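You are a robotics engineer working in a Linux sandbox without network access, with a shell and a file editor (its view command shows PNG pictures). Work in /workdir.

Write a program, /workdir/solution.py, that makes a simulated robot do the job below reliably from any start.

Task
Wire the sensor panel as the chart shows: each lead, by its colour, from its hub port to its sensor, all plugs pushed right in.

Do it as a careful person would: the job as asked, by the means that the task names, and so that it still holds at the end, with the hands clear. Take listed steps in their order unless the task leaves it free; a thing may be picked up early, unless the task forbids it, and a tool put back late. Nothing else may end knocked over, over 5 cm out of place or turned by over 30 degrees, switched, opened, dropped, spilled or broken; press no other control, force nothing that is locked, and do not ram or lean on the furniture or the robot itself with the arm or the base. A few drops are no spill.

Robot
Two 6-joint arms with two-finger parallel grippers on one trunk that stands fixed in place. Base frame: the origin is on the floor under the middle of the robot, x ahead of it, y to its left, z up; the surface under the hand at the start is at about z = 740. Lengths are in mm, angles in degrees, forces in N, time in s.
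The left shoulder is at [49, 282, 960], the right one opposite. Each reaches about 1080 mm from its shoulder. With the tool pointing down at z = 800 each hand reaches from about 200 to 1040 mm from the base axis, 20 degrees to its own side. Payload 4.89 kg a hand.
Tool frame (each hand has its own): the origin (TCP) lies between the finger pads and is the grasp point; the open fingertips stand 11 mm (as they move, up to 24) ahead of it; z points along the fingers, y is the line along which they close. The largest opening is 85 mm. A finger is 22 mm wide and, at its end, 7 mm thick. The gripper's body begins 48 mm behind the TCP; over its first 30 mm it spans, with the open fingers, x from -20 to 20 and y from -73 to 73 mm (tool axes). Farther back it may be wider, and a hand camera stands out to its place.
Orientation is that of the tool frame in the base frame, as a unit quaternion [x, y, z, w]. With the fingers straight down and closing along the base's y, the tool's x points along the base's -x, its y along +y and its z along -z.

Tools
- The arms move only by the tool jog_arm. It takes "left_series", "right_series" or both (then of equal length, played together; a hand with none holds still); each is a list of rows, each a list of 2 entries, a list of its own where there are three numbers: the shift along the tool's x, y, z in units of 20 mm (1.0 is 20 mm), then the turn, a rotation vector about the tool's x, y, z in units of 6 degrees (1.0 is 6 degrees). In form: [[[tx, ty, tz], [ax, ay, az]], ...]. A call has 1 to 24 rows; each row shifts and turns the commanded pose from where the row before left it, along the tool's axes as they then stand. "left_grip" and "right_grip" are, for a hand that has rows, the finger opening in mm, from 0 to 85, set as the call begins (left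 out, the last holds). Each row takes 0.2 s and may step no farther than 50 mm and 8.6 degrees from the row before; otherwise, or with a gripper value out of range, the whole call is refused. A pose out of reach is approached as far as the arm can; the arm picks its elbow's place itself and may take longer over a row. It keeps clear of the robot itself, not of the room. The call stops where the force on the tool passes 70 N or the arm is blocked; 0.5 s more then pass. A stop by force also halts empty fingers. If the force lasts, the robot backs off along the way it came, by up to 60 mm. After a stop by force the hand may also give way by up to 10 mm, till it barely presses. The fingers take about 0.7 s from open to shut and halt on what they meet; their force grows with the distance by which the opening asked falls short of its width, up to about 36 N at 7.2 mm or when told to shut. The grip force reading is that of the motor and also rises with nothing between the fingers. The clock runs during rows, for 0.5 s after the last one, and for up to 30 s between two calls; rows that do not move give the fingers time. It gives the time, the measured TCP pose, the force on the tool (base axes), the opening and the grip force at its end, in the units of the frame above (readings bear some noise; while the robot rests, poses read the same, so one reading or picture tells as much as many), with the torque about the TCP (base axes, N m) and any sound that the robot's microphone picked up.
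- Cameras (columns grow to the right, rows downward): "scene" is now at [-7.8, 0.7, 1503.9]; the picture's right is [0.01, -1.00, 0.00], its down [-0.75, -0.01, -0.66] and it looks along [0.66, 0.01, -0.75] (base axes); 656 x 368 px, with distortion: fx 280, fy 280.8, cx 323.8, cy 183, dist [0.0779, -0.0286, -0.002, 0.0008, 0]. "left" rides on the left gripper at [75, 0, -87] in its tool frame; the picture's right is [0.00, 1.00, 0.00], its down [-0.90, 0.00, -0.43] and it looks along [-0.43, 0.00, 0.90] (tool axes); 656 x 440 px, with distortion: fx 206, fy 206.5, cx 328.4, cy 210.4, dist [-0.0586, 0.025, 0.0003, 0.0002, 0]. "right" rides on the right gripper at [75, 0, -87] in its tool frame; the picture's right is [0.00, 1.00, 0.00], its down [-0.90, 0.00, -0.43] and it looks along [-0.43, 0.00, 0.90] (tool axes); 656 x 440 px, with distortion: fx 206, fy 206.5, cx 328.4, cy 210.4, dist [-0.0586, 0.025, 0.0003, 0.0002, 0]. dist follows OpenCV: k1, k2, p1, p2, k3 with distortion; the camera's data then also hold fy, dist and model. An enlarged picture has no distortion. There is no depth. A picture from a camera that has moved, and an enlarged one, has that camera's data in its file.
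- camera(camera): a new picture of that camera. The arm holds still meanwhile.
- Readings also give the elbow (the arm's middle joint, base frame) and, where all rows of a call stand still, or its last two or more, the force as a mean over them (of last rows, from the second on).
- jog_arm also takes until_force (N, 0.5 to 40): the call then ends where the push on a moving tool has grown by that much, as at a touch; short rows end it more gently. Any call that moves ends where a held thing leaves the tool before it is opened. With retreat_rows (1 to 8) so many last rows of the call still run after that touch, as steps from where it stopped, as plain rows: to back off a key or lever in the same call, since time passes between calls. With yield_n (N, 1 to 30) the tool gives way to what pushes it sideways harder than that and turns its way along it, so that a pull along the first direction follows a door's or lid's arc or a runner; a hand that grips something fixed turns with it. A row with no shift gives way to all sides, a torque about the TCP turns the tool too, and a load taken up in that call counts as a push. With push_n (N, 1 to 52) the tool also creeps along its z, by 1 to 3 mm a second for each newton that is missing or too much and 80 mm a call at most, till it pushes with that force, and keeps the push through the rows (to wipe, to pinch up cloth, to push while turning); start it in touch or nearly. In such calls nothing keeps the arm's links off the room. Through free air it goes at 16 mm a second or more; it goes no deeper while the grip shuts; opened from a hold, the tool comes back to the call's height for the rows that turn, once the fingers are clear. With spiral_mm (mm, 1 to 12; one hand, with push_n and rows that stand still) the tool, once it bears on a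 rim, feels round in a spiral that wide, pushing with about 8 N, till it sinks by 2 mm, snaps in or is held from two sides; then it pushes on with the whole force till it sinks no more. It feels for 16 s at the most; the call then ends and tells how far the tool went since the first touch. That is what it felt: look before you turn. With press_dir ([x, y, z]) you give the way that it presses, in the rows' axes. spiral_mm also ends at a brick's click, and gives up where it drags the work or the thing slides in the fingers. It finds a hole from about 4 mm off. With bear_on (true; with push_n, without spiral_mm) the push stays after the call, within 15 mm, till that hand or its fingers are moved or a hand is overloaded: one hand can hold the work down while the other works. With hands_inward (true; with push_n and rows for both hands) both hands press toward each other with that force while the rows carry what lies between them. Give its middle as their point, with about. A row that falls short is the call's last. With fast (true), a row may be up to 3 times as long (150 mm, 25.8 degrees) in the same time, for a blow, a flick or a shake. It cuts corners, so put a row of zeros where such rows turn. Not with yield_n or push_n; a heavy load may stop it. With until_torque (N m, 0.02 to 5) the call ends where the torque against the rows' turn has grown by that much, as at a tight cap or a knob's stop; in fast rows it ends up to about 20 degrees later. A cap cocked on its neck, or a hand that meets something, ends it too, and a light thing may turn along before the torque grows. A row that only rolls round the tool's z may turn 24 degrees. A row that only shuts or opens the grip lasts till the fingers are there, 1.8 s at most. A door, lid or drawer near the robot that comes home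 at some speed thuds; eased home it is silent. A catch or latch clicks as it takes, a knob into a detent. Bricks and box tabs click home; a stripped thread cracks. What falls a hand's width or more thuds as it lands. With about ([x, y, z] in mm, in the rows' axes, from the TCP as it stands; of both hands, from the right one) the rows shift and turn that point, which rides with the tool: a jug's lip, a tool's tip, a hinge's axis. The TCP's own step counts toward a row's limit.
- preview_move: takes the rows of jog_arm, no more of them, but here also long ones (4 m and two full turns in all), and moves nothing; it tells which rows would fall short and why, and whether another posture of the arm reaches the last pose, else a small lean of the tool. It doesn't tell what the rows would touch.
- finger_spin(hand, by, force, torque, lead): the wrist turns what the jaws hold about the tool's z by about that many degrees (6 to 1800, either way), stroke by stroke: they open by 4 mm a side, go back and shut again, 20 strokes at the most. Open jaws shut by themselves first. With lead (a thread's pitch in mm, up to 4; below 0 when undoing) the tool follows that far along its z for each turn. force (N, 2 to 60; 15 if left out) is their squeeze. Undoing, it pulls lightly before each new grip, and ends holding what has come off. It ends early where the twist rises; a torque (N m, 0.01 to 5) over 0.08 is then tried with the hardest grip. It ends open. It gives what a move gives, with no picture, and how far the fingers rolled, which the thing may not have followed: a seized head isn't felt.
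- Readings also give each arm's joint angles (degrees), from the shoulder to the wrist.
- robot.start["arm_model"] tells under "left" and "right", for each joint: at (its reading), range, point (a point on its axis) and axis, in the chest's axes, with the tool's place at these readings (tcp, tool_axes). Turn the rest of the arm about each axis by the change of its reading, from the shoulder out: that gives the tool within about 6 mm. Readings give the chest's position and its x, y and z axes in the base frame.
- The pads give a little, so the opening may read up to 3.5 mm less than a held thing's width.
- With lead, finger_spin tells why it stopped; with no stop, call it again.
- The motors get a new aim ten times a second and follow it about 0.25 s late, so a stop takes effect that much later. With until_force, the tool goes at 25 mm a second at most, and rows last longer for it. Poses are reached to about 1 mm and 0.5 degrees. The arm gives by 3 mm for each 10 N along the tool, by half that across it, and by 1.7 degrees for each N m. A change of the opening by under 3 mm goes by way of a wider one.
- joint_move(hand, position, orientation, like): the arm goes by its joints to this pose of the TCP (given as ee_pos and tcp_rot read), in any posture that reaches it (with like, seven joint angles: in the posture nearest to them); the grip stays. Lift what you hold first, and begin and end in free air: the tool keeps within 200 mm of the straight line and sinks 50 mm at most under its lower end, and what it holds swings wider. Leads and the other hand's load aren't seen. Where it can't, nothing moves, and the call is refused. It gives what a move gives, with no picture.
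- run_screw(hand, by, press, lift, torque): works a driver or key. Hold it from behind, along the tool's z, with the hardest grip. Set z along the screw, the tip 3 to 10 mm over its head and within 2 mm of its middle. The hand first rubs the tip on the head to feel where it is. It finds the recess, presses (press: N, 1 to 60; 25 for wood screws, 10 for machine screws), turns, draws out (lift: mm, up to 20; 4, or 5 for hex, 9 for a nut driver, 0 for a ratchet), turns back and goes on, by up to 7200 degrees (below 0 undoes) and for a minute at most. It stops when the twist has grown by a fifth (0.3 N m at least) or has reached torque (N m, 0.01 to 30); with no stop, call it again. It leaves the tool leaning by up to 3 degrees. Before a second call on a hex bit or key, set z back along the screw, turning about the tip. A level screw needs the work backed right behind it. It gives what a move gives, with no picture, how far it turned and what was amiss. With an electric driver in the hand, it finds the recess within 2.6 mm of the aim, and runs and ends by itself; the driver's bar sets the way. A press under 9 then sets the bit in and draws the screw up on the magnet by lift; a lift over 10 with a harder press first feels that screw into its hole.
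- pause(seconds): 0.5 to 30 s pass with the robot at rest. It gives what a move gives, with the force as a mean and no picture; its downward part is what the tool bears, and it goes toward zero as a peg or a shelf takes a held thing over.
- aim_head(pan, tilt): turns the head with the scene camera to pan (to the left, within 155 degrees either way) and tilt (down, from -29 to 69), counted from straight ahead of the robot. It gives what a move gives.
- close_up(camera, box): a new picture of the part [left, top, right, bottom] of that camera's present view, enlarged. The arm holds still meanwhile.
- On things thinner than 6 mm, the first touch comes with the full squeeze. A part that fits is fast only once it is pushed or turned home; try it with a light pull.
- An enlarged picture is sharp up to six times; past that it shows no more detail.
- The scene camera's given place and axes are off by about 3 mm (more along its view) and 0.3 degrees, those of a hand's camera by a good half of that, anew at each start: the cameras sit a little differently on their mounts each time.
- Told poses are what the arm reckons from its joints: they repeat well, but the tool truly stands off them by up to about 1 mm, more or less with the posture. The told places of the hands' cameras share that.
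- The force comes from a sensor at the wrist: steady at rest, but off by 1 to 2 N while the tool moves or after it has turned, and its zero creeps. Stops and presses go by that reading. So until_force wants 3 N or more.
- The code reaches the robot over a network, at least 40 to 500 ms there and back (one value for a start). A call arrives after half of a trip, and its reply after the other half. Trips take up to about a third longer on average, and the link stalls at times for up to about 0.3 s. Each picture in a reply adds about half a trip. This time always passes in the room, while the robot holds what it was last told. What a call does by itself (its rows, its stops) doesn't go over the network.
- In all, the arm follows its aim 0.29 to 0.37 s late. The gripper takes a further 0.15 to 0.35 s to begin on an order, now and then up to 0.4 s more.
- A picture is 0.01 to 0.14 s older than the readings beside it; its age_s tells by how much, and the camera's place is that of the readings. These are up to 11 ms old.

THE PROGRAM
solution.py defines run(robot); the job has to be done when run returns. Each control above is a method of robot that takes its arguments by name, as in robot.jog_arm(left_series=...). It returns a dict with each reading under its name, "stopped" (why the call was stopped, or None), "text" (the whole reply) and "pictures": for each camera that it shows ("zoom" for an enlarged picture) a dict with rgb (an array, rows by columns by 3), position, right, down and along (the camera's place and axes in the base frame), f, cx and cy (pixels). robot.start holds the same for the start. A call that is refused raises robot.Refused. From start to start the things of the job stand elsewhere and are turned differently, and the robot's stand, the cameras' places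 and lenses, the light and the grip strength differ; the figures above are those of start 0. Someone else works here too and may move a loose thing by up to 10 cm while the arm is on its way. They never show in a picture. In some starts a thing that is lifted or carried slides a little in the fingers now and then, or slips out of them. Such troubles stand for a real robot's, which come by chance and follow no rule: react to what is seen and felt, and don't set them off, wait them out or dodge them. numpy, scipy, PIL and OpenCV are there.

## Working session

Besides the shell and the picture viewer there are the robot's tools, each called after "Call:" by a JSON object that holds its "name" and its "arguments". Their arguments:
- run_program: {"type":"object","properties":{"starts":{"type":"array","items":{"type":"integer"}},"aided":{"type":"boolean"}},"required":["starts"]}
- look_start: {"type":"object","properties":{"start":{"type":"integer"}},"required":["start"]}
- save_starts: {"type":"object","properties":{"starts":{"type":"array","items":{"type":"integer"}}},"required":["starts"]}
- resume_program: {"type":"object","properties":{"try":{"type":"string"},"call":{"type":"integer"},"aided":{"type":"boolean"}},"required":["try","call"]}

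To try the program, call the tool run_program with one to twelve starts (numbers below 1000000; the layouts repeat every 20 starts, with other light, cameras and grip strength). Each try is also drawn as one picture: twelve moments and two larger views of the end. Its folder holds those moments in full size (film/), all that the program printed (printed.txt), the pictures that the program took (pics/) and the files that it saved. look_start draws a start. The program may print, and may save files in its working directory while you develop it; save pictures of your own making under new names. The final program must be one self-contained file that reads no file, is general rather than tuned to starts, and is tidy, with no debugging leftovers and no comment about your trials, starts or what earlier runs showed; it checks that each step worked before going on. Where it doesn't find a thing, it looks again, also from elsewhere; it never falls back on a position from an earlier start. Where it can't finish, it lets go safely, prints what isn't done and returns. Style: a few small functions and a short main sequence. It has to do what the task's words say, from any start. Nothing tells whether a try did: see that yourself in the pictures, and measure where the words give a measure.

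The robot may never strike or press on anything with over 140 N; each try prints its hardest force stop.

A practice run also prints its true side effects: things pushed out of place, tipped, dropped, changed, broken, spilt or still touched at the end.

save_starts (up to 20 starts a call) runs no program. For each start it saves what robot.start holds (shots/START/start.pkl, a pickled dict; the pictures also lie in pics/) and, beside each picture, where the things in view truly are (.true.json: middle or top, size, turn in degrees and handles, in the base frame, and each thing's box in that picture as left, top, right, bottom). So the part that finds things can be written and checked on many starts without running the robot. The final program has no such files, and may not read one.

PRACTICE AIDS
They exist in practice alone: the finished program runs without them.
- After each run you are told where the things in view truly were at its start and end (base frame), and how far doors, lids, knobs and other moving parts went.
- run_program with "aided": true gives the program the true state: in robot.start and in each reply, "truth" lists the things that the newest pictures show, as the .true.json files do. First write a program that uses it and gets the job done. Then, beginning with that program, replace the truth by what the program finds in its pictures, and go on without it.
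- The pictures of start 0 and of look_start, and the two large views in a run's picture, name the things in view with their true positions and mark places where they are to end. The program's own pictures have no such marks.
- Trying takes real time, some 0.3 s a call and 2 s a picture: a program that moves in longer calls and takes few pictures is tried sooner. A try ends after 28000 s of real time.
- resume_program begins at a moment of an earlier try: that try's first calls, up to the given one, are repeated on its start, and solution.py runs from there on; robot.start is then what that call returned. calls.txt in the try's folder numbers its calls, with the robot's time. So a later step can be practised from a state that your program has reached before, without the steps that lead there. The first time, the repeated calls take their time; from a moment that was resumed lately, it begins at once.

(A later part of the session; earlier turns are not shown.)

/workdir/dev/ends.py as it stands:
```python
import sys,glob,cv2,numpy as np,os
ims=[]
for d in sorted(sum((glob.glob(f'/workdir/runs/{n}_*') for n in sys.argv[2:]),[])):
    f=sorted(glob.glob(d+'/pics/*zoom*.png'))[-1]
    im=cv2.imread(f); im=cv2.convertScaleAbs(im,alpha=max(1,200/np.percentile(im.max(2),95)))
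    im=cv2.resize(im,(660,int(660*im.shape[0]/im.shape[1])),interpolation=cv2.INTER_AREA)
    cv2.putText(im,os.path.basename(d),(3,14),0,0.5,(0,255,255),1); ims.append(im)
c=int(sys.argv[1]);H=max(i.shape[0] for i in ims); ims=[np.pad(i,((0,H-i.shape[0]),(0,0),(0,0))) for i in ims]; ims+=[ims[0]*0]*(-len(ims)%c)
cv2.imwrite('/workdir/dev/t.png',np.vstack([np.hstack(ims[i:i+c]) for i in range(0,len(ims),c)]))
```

View /workdir/dev/t.png

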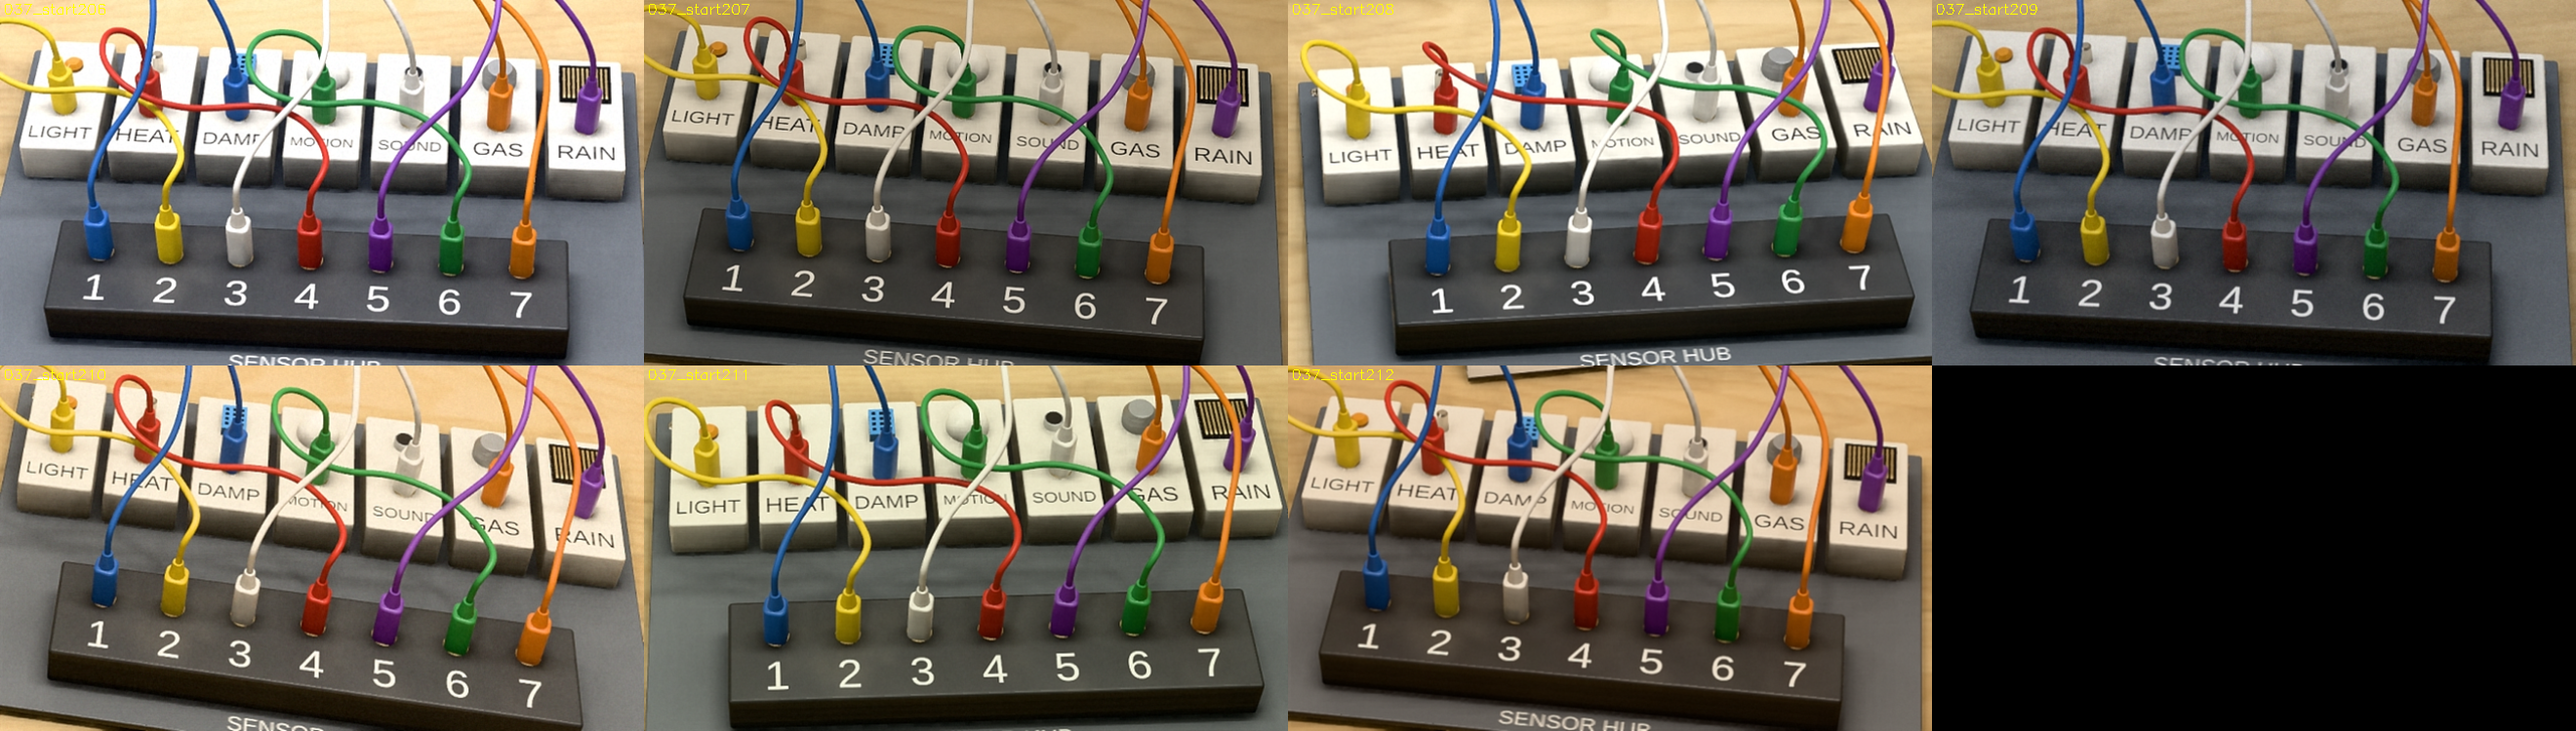

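Call:
{"name": "run_program", "arguments": {"starts": [213,214,215,216,217,218,219], "aided": false}}

```text
start 213: the program ran to its end; ended at 856 s after 517 calls; force stops 0; side effects: none; picture: runs/038_start213/film.png
truly, at the start (base frame, mm): blue sensor lead middle [693.0, 206.0, 742.0]; blue sensor plug middle [560.0, 163.0, 745.0], turned 108.0 degrees; blue sensor plug middle [826.0, 249.0, 745.0], turned -72.0 degrees; yellow sensor lead middle [643.0, -261.0, 742.0]; yellow sensor plug middle [504.0, -250.0, 745.0], turned 86.0 degrees; yellow sensor plug middle [782.0, -272.0, 745.0], turned -94.0 degrees; white sensor lead middle [578.0, 147.0, 742.0]; white sensor plug middle [439.0, 152.0, 745.0], turned 88.0 degrees; white sensor plug middle [718.0, 142.0, 745.0], turned -92.0 degrees; red sensor lead middle [646.0, -410.0, 742.0]; red sensor plug middle [508.0, -390.0, 745.0], turned 82.0 degrees; red sensor plug middle [784.0, -429.0, 745.0], turned -98.0 degrees; purple sensor lead middle [616.0, 210.0, 743.0]; purple sensor plug middle [477.0, 221.0, 745.0], turned 85.0 degrees; purple sensor plug middle [755.0, 198.0, 746.0], turned -95.0 degrees; green sensor lead middle [576.0, -301.0, 742.0]
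truly, at the end (base frame, mm): blue sensor lead middle [640.0, 12.0, 854.0]; blue sensor plug middle [577.0, 40.0, 782.0], turned 80.0 degrees; blue sensor plug middle [674.0, -15.0, 782.0], turned -119.0 degrees; yellow sensor lead middle [631.0, 52.0, 825.0]; yellow sensor plug middle [673.0, 75.0, 782.0], turned 151.0 degrees; yellow sensor plug middle [578.0, 6.0, 782.0], turned -7.0 degrees; white sensor lead middle [640.0, -67.0, 852.0]; white sensor plug middle [578.0, -28.0, 782.0], turned 81.0 degrees; white sensor plug middle [675.0, -105.0, 782.0], turned -122.0 degrees; red sensor lead middle [629.0, -11.0, 826.0]; red sensor plug middle [673.0, 30.0, 782.0], turned 151.0 degrees; red sensor plug middle [579.0, -62.0, 782.0], turned -12.0 degrees; purple sensor lead middle [639.0, -146.0, 851.0]; purple sensor plug middle [579.0, -96.0, 782.0], turned 80.0 degrees; purple sensor plug middle [677.0, -195.0, 782.0], turned -120.0 degrees; green sensor lead middle [632.0, -85.0, 827.0]
All seven leads are plugged in.

start 214: the program ran to its end; ended at 882 s after 559 calls; force stops 0; side effects: none; picture: runs/038_start214/film.png
truly, at the start (base frame, mm): blue sensor lead middle [740.0, 147.0, 743.0]; blue sensor plug middle [604.0, 172.0, 746.0], turned 77.0 degrees; blue sensor plug middle [877.0, 127.0, 745.0], turned -99.0 degrees; yellow sensor lead middle [659.0, -277.0, 742.0]; yellow sensor plug middle [520.0, -278.0, 745.0], turned 90.0 degrees; yellow sensor plug middle [799.0, -276.0, 745.0], turned -90.0 degrees; white sensor lead middle [674.0, 136.0, 743.0]; white sensor plug middle [538.0, 130.0, 745.0], turned 90.0 degrees; white sensor plug middle [812.0, 158.0, 746.0], turned -83.0 degrees; red sensor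 lead middle [688.0, -390.0, 742.0]; red sensor plug middle [550.0, -372.0, 745.0], turned 83.0 degrees; red sensor plug middle [827.0, -407.0, 745.0], turned -97.0 degrees; purple sensor lead middle [726.0, 228.0, 742.0]; purple sensor plug middle [589.0, 206.0, 745.0], turned 99.0 degrees; purple sensor plug middle [864.0, 249.0, 745.0], turned -81.0 degrees; green sensor lead middle [659.0, -309.0, 742.0]
truly, at the end (base frame, mm): blue sensor lead middle [700.0, -5.0, 853.0]; blue sensor plug middle [640.0, 28.0, 782.0], turned 79.0 degrees; blue sensor plug middle [733.0, -34.0, 782.0], turned -123.0 degrees; yellow sensor lead middle [694.0, 36.0, 832.0]; yellow sensor plug middle [737.0, 56.0, 782.0], turned 150.0 degrees; yellow sensor plug middle [638.0, -6.0, 782.0], turned -7.0 degrees; white sensor lead middle [672.0, -84.0, 821.0]; white sensor plug middle [636.0, -40.0, 782.0], turned -11.0 degrees; white sensor plug middle [728.0, -124.0, 782.0], turned -120.0 degrees; red sensor lead middle [687.0, -24.0, 823.0]; red sensor plug middle [735.0, 11.0, 782.0], turned 150.0 degrees; red sensor plug middle [634.0, -74.0, 782.0], turned -12.0 degrees; purple sensor lead middle [690.0, -163.0, 851.0]; purple sensor plug middle [633.0, -108.0, 782.0], turned 80.0 degrees; purple sensor plug middle [723.0, -214.0, 782.0], turned -120.0 degrees; green sensor lead middle [685.0, -96.0, 822.0]
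The white lead: stopped in row 11 (left hand): the held thing left the tool; the commanded pose is now the measured one
All seven leads are plugged in.

start 215: the program ran to its end; ended at 921 s after 568 calls; force stops 0; side effects: none; picture: runs/038_start215/film.png
truly, at the start (base frame, mm): blue sensor lead middle [702.0, 309.0, 742.0]; blue sensor plug middle [569.0, 268.0, 745.0], turned 107.0 degrees; blue sensor plug middle [836.0, 349.0, 745.0], turned -73.0 degrees; yellow sensor lead middle [607.0, -175.0, 742.0]; yellow sensor plug middle [467.0, -175.0, 745.0], turned 90.0 degrees; yellow sensor plug middle [746.0, -175.0, 745.0], turned -90.0 degrees; white sensor lead middle [627.0, 261.0, 742.0]; white sensor plug middle [488.0, 248.0, 745.0], turned 96.0 degrees; white sensor plug middle [766.0, 278.0, 745.0], turned -83.0 degrees; red sensor lead middle [643.0, -304.0, 742.0]; red sensor plug middle [507.0, -337.0, 745.0], turned 104.0 degrees; red sensor plug middle [779.0, -271.0, 745.0], turned -76.0 degrees; purple sensor lead middle [587.0, 297.0, 742.0]; purple sensor plug middle [447.0, 288.0, 745.0], turned 95.0 degrees; purple sensor plug middle [727.0, 303.0, 745.0], turned -86.0 degrees; green sensor lead middle [608.0, -212.0, 742.0]
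truly, at the end (base frame, mm): blue sensor lead middle [617.0, 96.0, 853.0]; blue sensor plug middle [647.0, 65.0, 782.0], turned -129.0 degrees; blue sensor plug middle [560.0, 135.0, 782.0], turned 80.0 degrees; yellow sensor lead middle [614.0, 140.0, 830.0]; yellow sensor plug middle [659.0, 155.0, 781.0], turned 151.0 degrees; yellow sensor plug middle [555.0, 102.0, 782.0], turned -7.0 degrees; white sensor lead middle [606.0, 21.0, 851.0]; white sensor plug middle [550.0, 68.0, 782.0], turned 81.0 degrees; white sensor plug middle [634.0, -24.0, 782.0], turned -121.0 degrees; red sensor lead middle [601.0, 84.0, 828.0]; red sensor plug middle [653.0, 110.0, 782.0], turned 151.0 degrees; red sensor plug middle [545.0, 34.0, 782.0], turned -7.0 degrees; purple sensor lead middle [592.0, -60.0, 851.0]; purple sensor plug middle [621.0, -113.0, 782.0], turned -129.0 degrees; purple sensor plug middle [541.0, 1.0, 782.0], turned 80.0 degrees; green sensor lead middle [585.0, 2.0, 817.0]
The green lead: the plug does not go in
All seven leads are plugged in.

start 216: the program ran to its end; ended at 952 s after 575 calls; force stops 0; side effects: none; picture: runs/038_start216/film.png
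truly, at the start (base frame, mm): blue sensor lead middle [666.0, 242.0, 742.0]; blue sensor plug middle [527.0, 240.0, 745.0], turned 91.0 degrees; blue sensor plug middle [806.0, 244.0, 745.0], turned -89.0 degrees; yellow sensor lead middle [574.0, -187.0, 742.0]; yellow sensor plug middle [439.0, -150.0, 745.0], turned 75.0 degrees; yellow sensor plug middle [708.0, -223.0, 745.0], turned -105.0 degrees; white sensor lead middle [591.0, 176.0, 742.0]; white sensor plug middle [451.0, 169.0, 745.0], turned 93.0 degrees; white sensor plug middle [730.0, 183.0, 745.0], turned -87.0 degrees; red sensor lead middle [696.0, -316.0, 742.0]; red sensor plug middle [557.0, -305.0, 745.0], turned 87.0 degrees; red sensor plug middle [836.0, -319.0, 745.0], turned -93.0 degrees; purple sensor lead middle [719.0, 281.0, 742.0]; purple sensor plug middle [580.0, 285.0, 745.0], turned 89.0 degrees; purple sensor plug middle [858.0, 278.0, 745.0], turned -91.0 degrees; green sensor lead middle [631.0, -293.0, 742.0]
truly, at the end (base frame, mm): blue sensor lead middle [669.0, 47.0, 854.0]; blue sensor plug middle [608.0, 76.0, 782.0], turned 80.0 degrees; blue sensor plug middle [703.0, 18.0, 782.0], turned -121.0 degrees; yellow sensor lead middle [653.0, 94.0, 817.0]; yellow sensor plug middle [704.0, 108.0, 781.0], turned -118.0 degrees; yellow sensor plug middle [607.0, 42.0, 782.0], turned -7.0 degrees; white sensor lead middle [668.0, -33.0, 852.0]; white sensor plug middle [607.0, 8.0, 782.0], turned 80.0 degrees; white sensor plug middle [702.0, -72.0, 782.0], turned -123.0 degrees; red sensor lead middle [660.0, 24.0, 826.0]; red sensor plug middle [607.0, -26.0, 782.0], turned -23.0 degrees; red sensor plug middle [704.0, 63.0, 782.0], turned 151.0 degrees; purple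 sensor lead middle [665.0, -112.0, 850.0]; purple sensor plug middle [606.0, -60.0, 782.0], turned 80.0 degrees; purple sensor plug middle [701.0, -162.0, 782.0], turned -121.0 degrees; green sensor lead middle [660.0, -49.0, 827.0]
The yellow lead: a plug has to be taken anew
All seven leads are plugged in.

start 217: the program ran to its end; ended at 909 s after 519 calls; force stops 0; side effects: none; picture: runs/038_start217/film.png
truly, at the start (base frame, mm): blue sensor lead middle [754.0, 203.0, 743.0]; blue sensor plug middle [619.0, 234.0, 745.0], turned 80.0 degrees; blue sensor plug middle [894.0, 188.0, 745.0], turned -100.0 degrees; yellow sensor lead middle [642.0, -278.0, 742.0]; yellow sensor plug middle [502.0, -281.0, 745.0], turned 91.0 degrees; yellow sensor plug middle [781.0, -275.0, 745.0], turned -89.0 degrees; white sensor lead middle [686.0, 145.0, 742.0]; white sensor plug middle [547.0, 161.0, 745.0], turned 84.0 degrees; white sensor plug middle [825.0, 130.0, 745.0], turned -96.0 degrees; red sensor lead middle [629.0, -396.0, 742.0]; red sensor plug middle [490.0, -397.0, 745.0], turned 90.0 degrees; red sensor plug middle [769.0, -395.0, 745.0], turned -90.0 degrees; purple sensor lead middle [628.0, 214.0, 742.0]; purple sensor plug middle [489.0, 219.0, 745.0], turned 88.0 degrees; purple sensor plug middle [768.0, 208.0, 745.0], turned -92.0 degrees; green sensor lead middle [708.0, -347.0, 742.0]
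truly, at the end (base frame, mm): blue sensor lead middle [660.0, -11.0, 855.0]; blue sensor plug middle [613.0, 36.0, 782.0], turned 79.0 degrees; blue sensor plug middle [701.0, -33.0, 782.0], turned -129.0 degrees; yellow sensor lead middle [668.0, 42.0, 830.0]; yellow sensor plug middle [713.0, 56.0, 782.0], turned 151.0 degrees; yellow sensor plug middle [609.0, 2.0, 782.0], turned -8.0 degrees; white sensor lead middle [662.0, -79.0, 851.0]; white sensor plug middle [605.0, -32.0, 782.0], turned 79.0 degrees; white sensor plug middle [690.0, -122.0, 782.0], turned -123.0 degrees; red sensor lead middle [657.0, -21.0, 827.0]; red sensor plug middle [707.0, 11.0, 782.0], turned 151.0 degrees; red sensor plug middle [600.0, -65.0, 782.0], turned -11.0 degrees; purple sensor lead middle [647.0, -157.0, 851.0]; purple sensor plug middle [595.0, -99.0, 782.0], turned 79.0 degrees; purple sensor plug middle [678.0, -212.0, 782.0], turned -118.0 degrees; green sensor lead middle [650.0, -91.0, 829.0]
All seven leads are plugged in.

start 218: the program ran to its end; ended at 986 s after 523 calls; force stops 0; side effects: none; picture: runs/038_start218/film.png
truly, at the start (base frame, mm): blue sensor lead middle [851.0, 253.0, 742.0]; blue sensor plug middle [712.0, 262.0, 745.0], turned 86.0 degrees; yellow sensor lead middle [741.0, -171.0, 742.0]; yellow sensor plug middle [602.0, -161.0, 745.0], turned 86.0 degrees; yellow sensor plug middle [880.0, -182.0, 745.0], turned -94.0 degrees; white sensor lead middle [773.0, 284.0, 743.0]; white sensor plug middle [631.0, 294.0, 745.0], turned 81.0 degrees; white sensor plug middle [907.0, 250.0, 745.0], turned -99.0 degrees; red sensor lead middle [763.0, -309.0, 742.0]; red sensor plug middle [633.0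, -257.0, 745.0], turned 68.0 degrees; red sensor plug middle [892.0, -361.0, 745.0], turned -112.0 degrees; purple sensor lead middle [732.0, 337.0, 742.0]; purple sensor plug middle [592.0, 341.0, 745.0], turned 88.0 degrees; purple sensor plug middle [871.0, 333.0, 745.0], turned -92.0 degrees; green sensor lead middle [805.0, -243.0, 742.0]; green sensor plug middle [669.0, -212.0, 745.0], turned 77.0 degrees
truly, at the end (base frame, mm): blue sensor lead middle [738.0, 121.0, 854.0]; blue sensor plug middle [770.0, 83.0, 782.0], turned -98.0 degrees; blue sensor plug middle [677.0, 144.0, 782.0], turned 80.0 degrees; yellow sensor lead middle [731.0, 154.0, 829.0]; yellow sensor plug middle [775.0, 172.0, 782.0], turned 151.0 degrees; yellow sensor plug middle [675.0, 110.0, 782.0], turned -9.0 degrees; white sensor lead middle [744.0, 51.0, 843.0]; white sensor plug middle [674.0, 77.0, 782.0], turned 80.0 degrees; white sensor plug middle [765.0, -7.0, 782.0], turned -105.0 degrees; red sensor lead middle [725.0, 93.0, 826.0]; red sensor plug middle [772.0, 128.0, 782.0], turned 151.0 degrees; red sensor plug middle [672.0, 43.0, 782.0], turned -11.0 degrees; purple sensor lead middle [726.0, -45.0, 851.0]; purple sensor plug middle [670.0, 9.0, 782.0], turned 80.0 degrees; purple sensor plug middle [761.0, -97.0, 782.0], turned -120.0 degrees; green sensor lead middle [724.0, 19.0, 826.0]
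All seven leads are plugged in.

start 219: the program ran to its end; ended at 836 s after 520 calls; force stops 0; side effects: none; picture: runs/038_start219/film.png
truly, at the start (base frame, mm): blue sensor lead middle [749.0, 289.0, 742.0]; blue sensor plug middle [610.0, 293.0, 745.0], turned 88.0 degrees; blue sensor plug middle [888.0, 285.0, 745.0], turned -92.0 degrees; yellow sensor lead middle [728.0, -182.0, 744.0]; yellow sensor plug middle [587.0, -184.0, 745.0], turned 97.0 degrees; yellow sensor plug middle [868.0, -178.0, 745.0], turned -82.0 degrees; white sensor lead middle [742.0, 207.0, 742.0]; white sensor plug middle [605.0, 236.0, 745.0], turned 78.0 degrees; white sensor plug middle [878.0, 178.0, 745.0], turned -102.0 degrees; red sensor lead middle [737.0, -292.0, 742.0]; red sensor plug middle [597.0, -292.0, 745.0], turned 90.0 degrees; red sensor plug middle [877.0, -291.0, 745.0], turned -90.0 degrees; purple sensor lead middle [681.0, 340.0, 742.0]; purple sensor plug middle [541.0, 338.0, 745.0], turned 90.0 degrees; purple sensor plug middle [820.0, 341.0, 745.0], turned -90.0 degrees; green sensor lead middle [734.0, -181.0, 742.0]
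truly, at the end (base frame, mm): blue sensor lead middle [697.0, 87.0, 854.0]; blue sensor plug middle [636.0, 116.0, 782.0], turned 79.0 degrees; blue sensor plug middle [731.0, 58.0, 782.0], turned -121.0 degrees; yellow sensor lead middle [689.0, 130.0, 825.0]; yellow sensor plug middle [732.0, 148.0, 782.0], turned 151.0 degrees; yellow sensor plug middle [636.0, 82.0, 782.0], turned -8.0 degrees; white sensor lead middle [697.0, 7.0, 851.0]; white sensor plug middle [635.0, 48.0, 782.0], turned 79.0 degrees; white sensor plug middle [730.0, -32.0, 782.0], turned -124.0 degrees; red sensor lead middle [685.0, 64.0, 825.0]; red sensor plug middle [732.0, 103.0, 781.0], turned 151.0 degrees; red sensor plug middle [635.0, 14.0, 782.0], turned -9.0 degrees; purple sensor lead middle [693.0, -71.0, 851.0]; purple sensor plug middle [634.0, -20.0, 782.0], turned 79.0 degrees; purple sensor plug middle [729.0, -122.0, 782.0], turned -118.0 degrees; green sensor lead middle [689.0, -5.0, 824.0]
All seven leads are plugged in.
```

```bash
cd /workdir && cat solution.py | sed -n 1,460p
```

```text
"""Wire the sensor panel as its chart shows.

One hand picks a lead up by a plug, the other hand takes the plug that then hangs from it,
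and the right hand plugs in at the sensor, the left one at the hub.
Lengths are in mm, angles in degrees, forces in N.
"""
import contextlib
import itertools
from collections import namedtuple

import cv2
import numpy as np
from scipy.optimize import least_squares
from scipy.spatial import ConvexHull
from scipy.spatial.transform import Rotation

UP = np.array([0.0, 0.0, 1.0])
SIDE = {"left": 1, "right": -1}
OTHER = {"left": "right", "right": "left"}

# The panel in its own frame (x away from the robot): seven hub ports, then seven sensors.
JACKS = np.array([[x, pitch * (3 - i), 0.0] for x, pitch in ((-48, 34), (48, 45)) for i in range(7)])
JACK_HEIGHT = 30.6
NOMINAL_TABLE = 740.0

# Lead colours as hue, hue tolerance and least chroma in CIE Lab. White has no hue.
HUES = {"red": (36, 14, 22), "orange": (62, 10, 40), "yellow": (92, 11, 42),
        "green": (143, 28, 16), "blue": (272, 24, 18), "purple": (318, 20, 20)}
COLOURS = [*HUES, "white"]
WOOD = (80, 20, 14)

# A plug in its own frame: the origin is the middle of its square body, z runs along the pin.
PLUG_WIDTH = 11.0
PIN_TIP = np.array([0.0, 0.0, 27.0])

Pose = namedtuple("Pose", "p R")


class Trouble(Exception):
    """A step did not work out."""


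# ---------------------------------------------------------------- geometry

def turn(*vector):
    return Rotation.from_rotvec(vector, degrees=True).as_matrix()


def wrapped(angle):
    return (angle + 180) % 360 - 180


def heading(azimuth):
    return turn(0, 0, azimuth)[:, 0]


def azimuth_of(vector):
    return np.degrees(np.arctan2(vector[1], vector[0])) % 360


def attitude(azimuth, lean=0.0):
    """Fingers down, the camera on the side given by azimuth, the hand leaning to that side."""
    return turn(0, 0, azimuth) @ turn(180, 0, 0) @ turn(0, -lean, 0)


def placed(pose, points):
    return pose.p + np.asarray(points) @ pose.R.T


def compose(a, b):
    return Pose(placed(a, b.p), a.R @ b.R)


def inverse(a):
    return Pose(-a.R.T @ a.p, a.R.T)


def nudged(pose, change):
    """The pose after a shift (change[:3]) and a turn (change[3:]) in its own axes."""
    return compose(pose, Pose(np.asarray(change[:3], float), turn(*change[3:])))


def block(middle, half):
    return middle + np.array(list(itertools.product((-1, 1), repeat=3))) * half


# ---------------------------------------------------------------- pictures

class View:
    """A picture, brightened if it is dark, with its camera's pose (x right, y down, z along) and lens."""

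    def __init__(self, picture):
        brightest = np.percentile(picture["rgb"].max(2), 95)
        self.rgb = cv2.convertScaleAbs(picture["rgb"], alpha=190 / np.clip(brightest, 10, 190))
        axes = np.stack([picture[name] for name in ("right", "down", "along")], axis=1)
        self.pose = Pose(np.array(picture["position"], float), axes)
        self.focal = np.array([picture["f"], picture.get("fy", picture["f"])])
        self.middle = np.array([picture["cx"], picture["cy"]])
        self.radial = picture.get("dist", (0, 0))[:2]

    def project(self, points, pose=None):
        pose = pose or self.pose
        local = (np.asarray(points) - pose.p) @ pose.R
        flat = local[..., :2] / np.maximum(local[..., 2:], 1.0)
        r2 = np.minimum((flat ** 2).sum(-1, keepdims=True), 4.0)
        return flat * (1 + self.radial[0] * r2 + self.radial[1] * r2 ** 2) * self.focal + self.middle

    def scale(self, point):
        """Pixels to the millimetre at that point."""
        return self.focal[0] / ((point - self.pose.p) @ self.pose.R[:, 2])

    def sample(self, image, points):
        """What an image of this view's size shows at those points."""
        pixels = self.project(np.array(points, ndmin=3)).astype(np.float32)
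        return cv2.remap(image, pixels, None, cv2.INTER_LINEAR)

    def plan(self, middle, half, scale=1, axes=np.eye(3)):
        """The level square round middle, seen from above: rows run along x, columns along y."""
        steps = np.arange(-round(half * scale), round(half * scale) + 1) / scale
        x, y = np.meshgrid(steps, steps, indexing="ij")
        return self.sample(self.rgb, placed(Pose(middle, axes), np.stack([x, y, 0 * x], -1)))


def disc(diameter):
    size = 2 * int(diameter / 2) + 1
    return cv2.getStructuringElement(cv2.MORPH_ELLIPSE, (size, size))


def pixel_values(image, pixels):
    return cv2.remap(image, pixels.astype(np.float32), None, cv2.INTER_LINEAR, borderMode=cv2.BORDER_REPLICATE)


def colour_mask(rgb, colour, slack=0):
    lab = cv2.cvtColor(cv2.GaussianBlur(rgb.astype(np.float32) / 255, (0, 0), 0.7), cv2.COLOR_RGB2Lab)
    light, chroma = lab[..., 0], np.hypot(lab[..., 1], lab[..., 2])
    if colour == "white":
        return ((chroma < 10 + 0.1 * light + slack) & (light > 42 - 4 * slack)).astype(np.uint8)
    hue, tolerance, least = WOOD if colour == "wood" else HUES[colour]
    off = wrapped(np.degrees(np.arctan2(lab[..., 2], lab[..., 1])) - hue)
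    return ((np.abs(off) < tolerance) & (chroma > least - slack)).astype(np.uint8)


# ---------------------------------------------------------------- the robot

def rows_between(start, goal, count):
    """Equal rows for jog_arm that lead straight from one pose to another."""
    spin = Rotation.from_matrix(start.R.T @ goal.R).as_rotvec(degrees=True) / count
    shift = start.R.T @ (goal.p - start.p) / count
    return [[(turn(*-spin * i) @ shift / 20).tolist(), (spin / 6).tolist()] for i in range(count)]


def gap(a, b):
    """The distance and the angle between two poses."""
    return np.linalg.norm(a.p - b.p), np.degrees(Rotation.from_matrix(a.R.T @ b.R).magnitude())


class Rig:
    """The robot with its latest readings and what is known of its cameras."""

    def __init__(self, robot):
        self.robot, self.reading, self.heard = robot, dict(robot.start), ""
        self.lens = {name: self.picture(name) for name in ("scene", *SIDE)}
        self.mount = {hand: compose(inverse(self.pose(hand)), self.lens[hand].pose) for hand in SIDE}
        self.mount_error = dict.fromkeys(self.lens, np.zeros(6))

    def call(self, control, **arguments):
        try:
            self.reading.update(getattr(self.robot, control)(**arguments))
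        except self.robot.Refused as refusal:
            raise Trouble(f"{control} was refused: {refusal}") from refusal
        self.heard += "".join(line for line in self.reading["text"].splitlines() if "heard" in line)
        return self.reading

    def pose(self, hand):
        return Pose(np.array(self.reading[hand + "_ee_pos"], float),
                    Rotation.from_quat(self.reading[hand + "_tcp_rot"]).as_matrix())

    def width(self, hand):
        return self.reading[hand + "_gripper_width"]

    def wrist_turn(self, hand, azimuth):
        """The turn toward an azimuth that the wrist's range allows, for a hand that points down."""
        joint = self.reading[hand + "_joint angles"][-1]
        wanted = joint + SIDE[hand] * (azimuth - azimuth_of(self.pose(hand).R[:, 0]))
        return SIDE[hand] * (np.clip(wrapped(wanted), -165, 165) - joint)

    def jog(self, goals, step=40, still=0, **options):
        """Straight moves of one hand or both. Gives the reason if the robot stopped them."""
        gaps = np.array([gap(self.pose(hand), goal) for hand, goal in goals.items()])
        count = int((gaps / [step, min(8, step / 3)]).max()) + 1
        series = {hand: rows_between(self.pose(hand), goal, count) + [[[0, 0, 0], [0, 0, 0]]] * still
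                  for hand, goal in goals.items()}
        for first in range(0, count + still, 24):
            rows = {hand + "_series": series[hand][first:first + 24] for hand in goals}
            if self.call("jog_arm", **rows, **options)["stopped"]:
                break
        return self.reading["stopped"]

    def move(self, step=40, within=3.0, gently=False, **goals):
        """Moves through free air, repeated till each hand is within that distance of its goal."""
        for _ in range(3):
            stopped = self.jog(goals, step, **({"until_force": 12} if gently else {}))
            gaps = np.array([gap(self.pose(hand), goal) for hand, goal in goals.items()])
            if stopped or (gaps.max(0) < [within, 1.5]).all():
                break
        if stopped or (gaps.max(0) > [3.0, 2.0]).any():
            raise Trouble(stopped or "a hand cannot get where it is to go")

    def grip(self, hand, opening):
        if abs(self.width(hand) - opening) < 1:
            return
        self.jog({hand: self.pose(hand)}, still=1, **{hand + "_grip": opening})

    def picture(self, camera):
        return View(self.call("camera", camera=camera)["pictures"][camera])

    def aim_head(self, pan, tilt):
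        self.call("aim_head", pan=pan, tilt=tilt)
        self.lens["scene"] = self.picture("scene")

    def look(self, camera, points):
        """An enlarged view of those points."""
        lens = self.lens[camera]
        pose = compose(self.pose(camera), self.mount[camera]) if camera in SIDE else lens.pose
        pixels = np.clip(lens.project(points, pose), 0, lens.rgb.shape[1::-1])
        if np.ptp(pixels, axis=0).min() < 8:
            raise Trouble(f"the place is out of the {camera} camera's view")
        box = [int(edge) for edge in (*pixels.min(0), *pixels.max(0))]
        view = View(self.call("close_up", camera=camera, box=box)["pictures"]["zoom"])
        view.pose = nudged(view.pose, self.mount_error[camera])
        return view

# ---------------------------------------------------------------- the panel

def ring_edge(radius, scale, width):
    """A filter for a circular edge that is brighter outside than inside."""
    steps = np.arange(-round(8 * scale), round(8 * scale) + 1) / scale
    off = np.hypot(*np.meshgrid(steps, steps)) - radius
    kernel = off * np.exp(-0.5 * (off / width) ** 2)
    kernel /= np.where(kernel > 0, kernel[kernel > 0].sum(), -kernel[kernel < 0].sum())
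    return kernel.astype(np.float32)


def jack_likeness(plan, scale, on_hub):
    """How much each spot looks like a gold ring round a hole, on black or on white."""
    width = max(0.35, 0.8 / scale)
    red, _, blue = cv2.split(np.log(plan.astype(np.float32) + 15))
    rim = ring_edge(6.0, scale, width)
    outer = cv2.filter2D(red, -1, -rim) if on_hub else cv2.filter2D(blue, -1, rim)
    inner = cv2.filter2D(red, -1, ring_edge(2.0, scale, width))
    return outer + inner


def search_panel(view, middle, half):
    """The panel's pose in a view, found by its pattern of jacks."""
    plan = view.plan(middle, half)
    maps = [np.clip(jack_likeness(plan, 1, on_hub), -0.4, 0.4) for on_hub in (True, False)]
    maps = [np.pad(cv2.dilate(m, disc(3)), 160) for m in maps]
    size, best = len(plan), (-np.inf, None)
    for yaw in np.arange(-40, 40.1, 1.0):
        corners = np.round(JACKS @ turn(0, 0, yaw).T).astype(int) + 160
        score = sum(maps[k // 7][i:i + size, j:j + size] for k, (i, j, _) in enumerate(corners)) / 14
        i, j = np.unravel_index(score.argmax(), score.shape)
        if score[i, j] > best[0]:
            best = score[i, j], Pose(middle + [i - half, j - half, 0], turn(0, 0, yaw))
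    return best[1]


def portrait_of(view, panel):
    return view.plan(panel.p, 165, axes=panel.R)[65:-65]


def follow_panel(view, panel, portrait, reach=120):
    """The panel's pose near a former one, found by its portrait, and how well that matches (up to 1)."""
    fits = []
    for yaw in range(-30, 31):
        turned = nudged(panel, [0, 0, 0, 0, 0, yaw])
        plan = view.plan(turned.p, 165 + reach, axes=turned.R)[65:-65]
        _, match, _, (j, i) = cv2.minMaxLoc(cv2.matchTemplate(plan, portrait, cv2.TM_CCOEFF_NORMED))
        fits.append((nudged(turned, [i - reach, j - reach, 0, 0, 0, 0]), match))
    return max(fits, key=lambda fit: fit[1])


def spot_jack(view, guess, on_hub, reach):
    """The middle of the jack within reach of a guess, and how clearly it shows."""
    scale = 8
    likeness = jack_likeness(view.plan(guess, reach + 8, scale), scale, on_hub)
    likeness = likeness[8 * scale:-8 * scale, 8 * scale:-8 * scale]
    i, j = np.unravel_index(likeness.argmax(), likeness.shape)
    return guess + [i / scale - reach, j / scale - reach, 0], likeness[i, j]


def fit_panel(views, panel):
    """The panel's pose and the error of the camera's mount, from several views of the jacks."""
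    def residuals(x, sightings):
        jacks = placed(nudged(panel, [*x[6:9], 0, 0, x[9]]), JACKS)
        errors = [view.project(jacks[k], nudged(view.pose, x[:6])) - pixel for view, k, pixel in sightings]
        return np.concatenate([*errors, x[:3] * 0.2, x[3:6] * 2])

    x = np.zeros(10)
    for reach in (8, 2):
        jacks, sightings = placed(nudged(panel, [*x[6:9], 0, 0, x[9]]), JACKS), []
        for view, k in itertools.product(views, range(14)):
            point, clarity = spot_jack(view, jacks[k], k < 7, reach + 2)
            if clarity > 0.8:
                sightings.append((view, k, view.project(point)))
        x = least_squares(residuals, x, args=(sightings,), loss="soft_l1", f_scale=0.5).x
    if (np.abs(residuals(x, sightings)[:-6]).reshape(-1, 2).max(1) < 1.5).sum() < 6 * len(views):
        raise Trouble("the jacks do not show clearly")
    return nudged(panel, [*x[6:9], 0, 0, x[9]]), x[:6]


# ---------------------------------------------------------------- the chart

# The chart's dots in its own plane: seven at the hub ports, then seven at the sensors.
CHART_DOTS = np.array([[pitch * (i - 3), y, 0.0] for y, pitch in ((0, 42.0), (-147, 55.5)) for i in range(7)])
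CHART_SPACE = block([290, 0, 120], [150, 290, 160])      # it stands in here, in the panel's frame


def line_ends(view, colour, board):
    """The pixels of the lower and the upper dot of the chart's line of that colour."""
    mask = colour_mask(view.rgb, colour) & board
    depth = cv2.distanceTransform(mask, cv2.DIST_L2, 5)
    count, _, stats, middles = cv2.connectedComponentsWithStats((depth > 0.75 * depth.max()).astype(np.uint8))
    if count < 3:
        raise Trouble(f"the chart shows no {colour} line")
    rows = middles[1:, 1]
    return middles[1 + rows.argmax()], middles[1 + rows.argmin()]


def decode_chart(view):
    """For each colour, the indices in JACKS of its hub port and of its sensor."""
    paper = colour_mask(view.rgb, "white")
    outlines = cv2.findContours(paper, cv2.RETR_EXTERNAL, cv2.CHAIN_APPROX_NONE)[0]
    board = cv2.drawContours(np.zeros_like(paper), [max(outlines, key=cv2.contourArea)], 0, 1, -1)
    ends = np.array([line_ends(view, colour, board) for colour in HUES])
    ranks = ends[..., 0].argsort(0).argsort(0)
    rays = (ends.reshape(-1, 2) - view.middle) / view.focal

    # The white line, which does not stand out, takes the pair of dots that the others leave.
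    fits = []
    for white in itertools.product(range(7), repeat=2):
        dots = np.vstack([ranks + (ranks >= white), white]) + [0, 7]
        error = cv2.solvePnPGeneric(CHART_DOTS[dots[:-1].ravel()], rays, np.eye(3), None,
                                    flags=cv2.SOLVEPNP_IPPE)[3].min()
        fits.append((error / np.ptp(rays[:, 0]), dots.tolist()))
    (error, dots), (runner_up, _) = sorted(fits)[:2]
    if error > 0.6 * runner_up:
        raise Trouble("the chart does not show clearly")
    return dict(zip(COLOURS, dots))



# ---------------------------------------------------------------- plugs

def ring(radius, z):
    return [[*radius * heading(angle)[:2], z] for angle in range(0, 360, 30)]


def rounded_block(half, radius):
    ways = np.array([way for way in itertools.product((-1, 0, 1), repeat=3) if any(way)], float)
    ways /= np.linalg.norm(ways, axis=1, keepdims=True)
    return (block(0, np.subtract(half, radius))[:, None] + radius * ways).reshape(-1, 3)


# The convex parts of a plug: its body, the strain relief and the pin.
PLUG_PARTS = [rounded_block([5.4, 5.4, 13], 2.2), np.array(ring(3.8, -13) + ring(2.7, -22)),
              np.array(ring(1.75, 12) + ring(1.75, 25) + ring(0.9, 27))]
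PLUG_CORE = np.array([[0.0, y, z] for z in (-9, -3, 3, 9) for y in (-3, 0, 3)])
LEAST_MATCH = 0.42


def outline(view, plug):
    """Points on a plug's outline in a view (in the plug's frame), and the outline's normals (pixels for 1 mm)."""
    hulls = [ConvexHull(view.project(placed(plug, part)), qhull_options="QJ") for part in PLUG_PARTS]
    scale, points, normals = view.scale(plug.p), [], []
    for part, hull in zip(PLUG_PARTS, hulls):
        for (a, b), side in zip(hull.simplices, hull.equations):
            count = round(np.linalg.norm(hull.points[a] - hull.points[b]) / scale)
            points += [part[a] + (i + 0.5) / count * (part[b] - part[a]) for i in range(count)]
            normals += [side[:2] * scale] * count
    outside = view.project(placed(plug, points)) + 0.4 * np.array(normals)
    free = np.all([(outside @ hull.equations[:, :2].T + hull.equations[:, 2]).max(1) > 0 for hull in hulls], axis=0)
    return np.array(points)[free], np.array(normals)[free]


def edge_strength(tones, pixels, normals):
    """From 0 to 1, how clearly the picture changes along these normals rather than across them."""
    across, along = (np.linalg.norm(pixel_values(tones, pixels + way) - pixel_values(tones, pixels - way), axis=-1)
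                     for way in (normals, normals[..., ::-1] * [-1, 1]))
    return across / (across + 2 * along + 0.03)


def fit_plug(view, colour, guess, leeway):
    """The pose in which a plug best matches the edges and the colour in a view, and how well (up to 1).

    leeway tells by how much the guess may be off along and about each of its axes.
    Poses are drawn at random, each round more closely about the best of the round before.
    """
    logs = np.log(cv2.GaussianBlur(view.rgb.astype(np.float32), (0, 0), 1.0) + 20)
    tones = logs - 0.6 * logs.mean(2, keepdims=True)       # shadows count for less than colours
    mask = colour_mask(view.rgb, colour, slack=7).astype(np.float32)
    random, best = np.random.default_rng(0), np.zeros((1, 6))
    for spread in [spread for spread in (40, 12, 6, 4, 2.5, 1.5, 1, 0.5, 0.25) if spread < 2 * max(leeway)]:
        count = int(800 + 700 * spread)
        spreads = np.minimum(leeway, np.repeat([spread, 2 * spread], 3)) * random.uniform(0.3, 1.3, (count, 1))
        trials = np.vstack([best, random.choice(best, count) + random.normal(0, spreads)])
        axes = guess.R @ Rotation.from_rotvec(trials[:, 3:], degrees=True).as_matrix()
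        points, normals = outline(view, nudged(guess, best[0]))
        pixels = view.project(placed(guess, trials[:, None, :3]) + np.vstack([points, PLUG_CORE]) @ axes.swapaxes(1, 2))
        edges = edge_strength(tones, pixels[:, :len(points)], normals * np.clip(spread / 3, 0.4, 1.2))
        match = edges.mean(1) + 0.3 * (pixel_values(mask, pixels[:, len(points):]).mean(1) - 1)
        order = np.argsort(0.008 * ((trials / leeway) ** 2).sum(1) - match)
        best = trials[order[:count // 100 + 20]]
    return nudged(guess, best.mean(0)), match[order[0]]


def lying(middle, azimuth):
    """A plug on a level surface, its x axis up."""
    return Pose(middle, turn(0, 0, azimuth) @ turn(0, 90, 0) @ turn(0, 0, 180))


def plug_filter(azimuth):
    """A filter for a lying plug: the body is filled, a cable leaves at the back, the sides and the front are free."""
    x, y = np.mgrid[-32:33, -32:33]
    along, aside, _ = np.einsum("ij,i...->j...", turn(0, 0, azimuth), [x, y, 0 * x])
    zones = ((1.0, -13, 13, 0, 5.5), (-0.8, -13, 13, 8, 13), (-0.5, 17, 28, 0, 6), (0.3, -28, -15, 0, 2.5))
    masks = [(back < along) & (along < front) & (inner <= abs(aside)) & (abs(aside) < outer)
             for _, back, front, inner, outer in zones]
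    return sum(zone[0] * mask / mask.sum() for zone, mask in zip(zones, masks)).astype(np.float32)


def clutter(view, plug, near, far, back=-14, front=8):
    """The share of the table that is not bare, from near to far on both sides of a lying plug."""
    points = [[[-3, side * y, z] for side in (-1, 1) for y in np.arange(near, far)] for z in range(back, front)]
    rgb = view.sample(view.rgb, placed(plug, points))
    return 1 - (colour_mask(rgb, "wood") & ~colour_mask(rgb, "yellow") & ~colour_mask(rgb, "orange")).mean()


def lying_plugs(view, colour, middle, half):
    """What looks like a plug of that colour in the level square round middle, the likeliest first."""
    mask = cv2.GaussianBlur(colour_mask(view.plan(middle, half), colour).astype(np.float32), (0, 0), 1.5)
    scores = np.array([cv2.filter2D(mask, -1, plug_filter(azimuth)) for azimuth in range(0, 360, 6)])
    best = scores.max(0)
    peaks = np.argwhere((best > 0.75) & (best == cv2.dilate(best, disc(31))))
    plugs = [(best[i, j], lying(middle + [i - half, j - half, 0], 6 * scores[:, i, j].argmax())) for i, j in peaks]
    plugs = [(score - clutter(view, plug, 11, 24), plug) for score, plug in plugs]
    return [plug for score, plug in sorted(plugs, key=lambda entry: -entry[0]) if score > 0.65]


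def crossing(views, plugs):
    """A plug's pose where the lines of sight to its ends cross, given its pose in each of the views."""
    ends = []
    for end in (-PIN_TIP, PIN_TIP):
        rays = [placed(plug, end) - view.pose.p for view, plug in zip(views, plugs)]
        across = [np.eye(3) - np.outer(ray, ray) / (ray @ ray) for ray in rays]
        ends.append(np.linalg.solve(sum(across), sum(a @ view.pose.p for a, view in zip(across, views))))
    tilt = Rotation.align_vectors(ends[1] - ends[0], plugs[-1].R[:, 2])[0]
    return Pose(np.mean(ends, axis=0), tilt.as_matrix() @ plugs[-1].R)
```

```bash
cd /workdir && md5sum solution.py && python3 dev/ends.py 4 038 && for s in 213 214 215 216 217 218 219; do echo "== $s"; cat runs/038_start$s/printed.txt; done; ls runs/038_start214 runs/038_start214/pics | head -40
```

```text
f602b945cfd6b75ba9d1fa44752b8079  solution.py
== 213
All seven leads are plugged in.
== 214
The white lead: stopped in row 11 (left hand): the held thing left the tool; the commanded pose is now the measured one
All seven leads are plugged in.
== 215
The green lead: the plug does not go in
All seven leads are plugged in.
== 216
The yellow lead: a plug has to be taken anew
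All seven leads are plugged in.
== 217
All seven leads are plugged in.
== 218
All seven leads are plugged in.
== 219
All seven leads are plugged in.
runs/038_start214:
calls.txt
film
film.png
pics
printed.txt
solution.py

runs/038_start214/pics:
000_left.json
000_left.png
000_right.json
000_right.png
000_scene.json
000_scene.png
001_scene.json
001_scene.png
002_left.json
002_left.png
003_right.json
003_right.png
006_scene.json
006_scene.png
007_zoom.json
007_zoom.png
009_zoom.json
009_zoom.png
012_zoom.json
012_zoom.png
014_zoom.json
014_zoom.png
016_zoom.json
016_zoom.png
022_zoom.json
022_zoom.png
024_zoom.json
024_zoom.png
027_zoom.json
027_zoom.png
029_zoom.json
```

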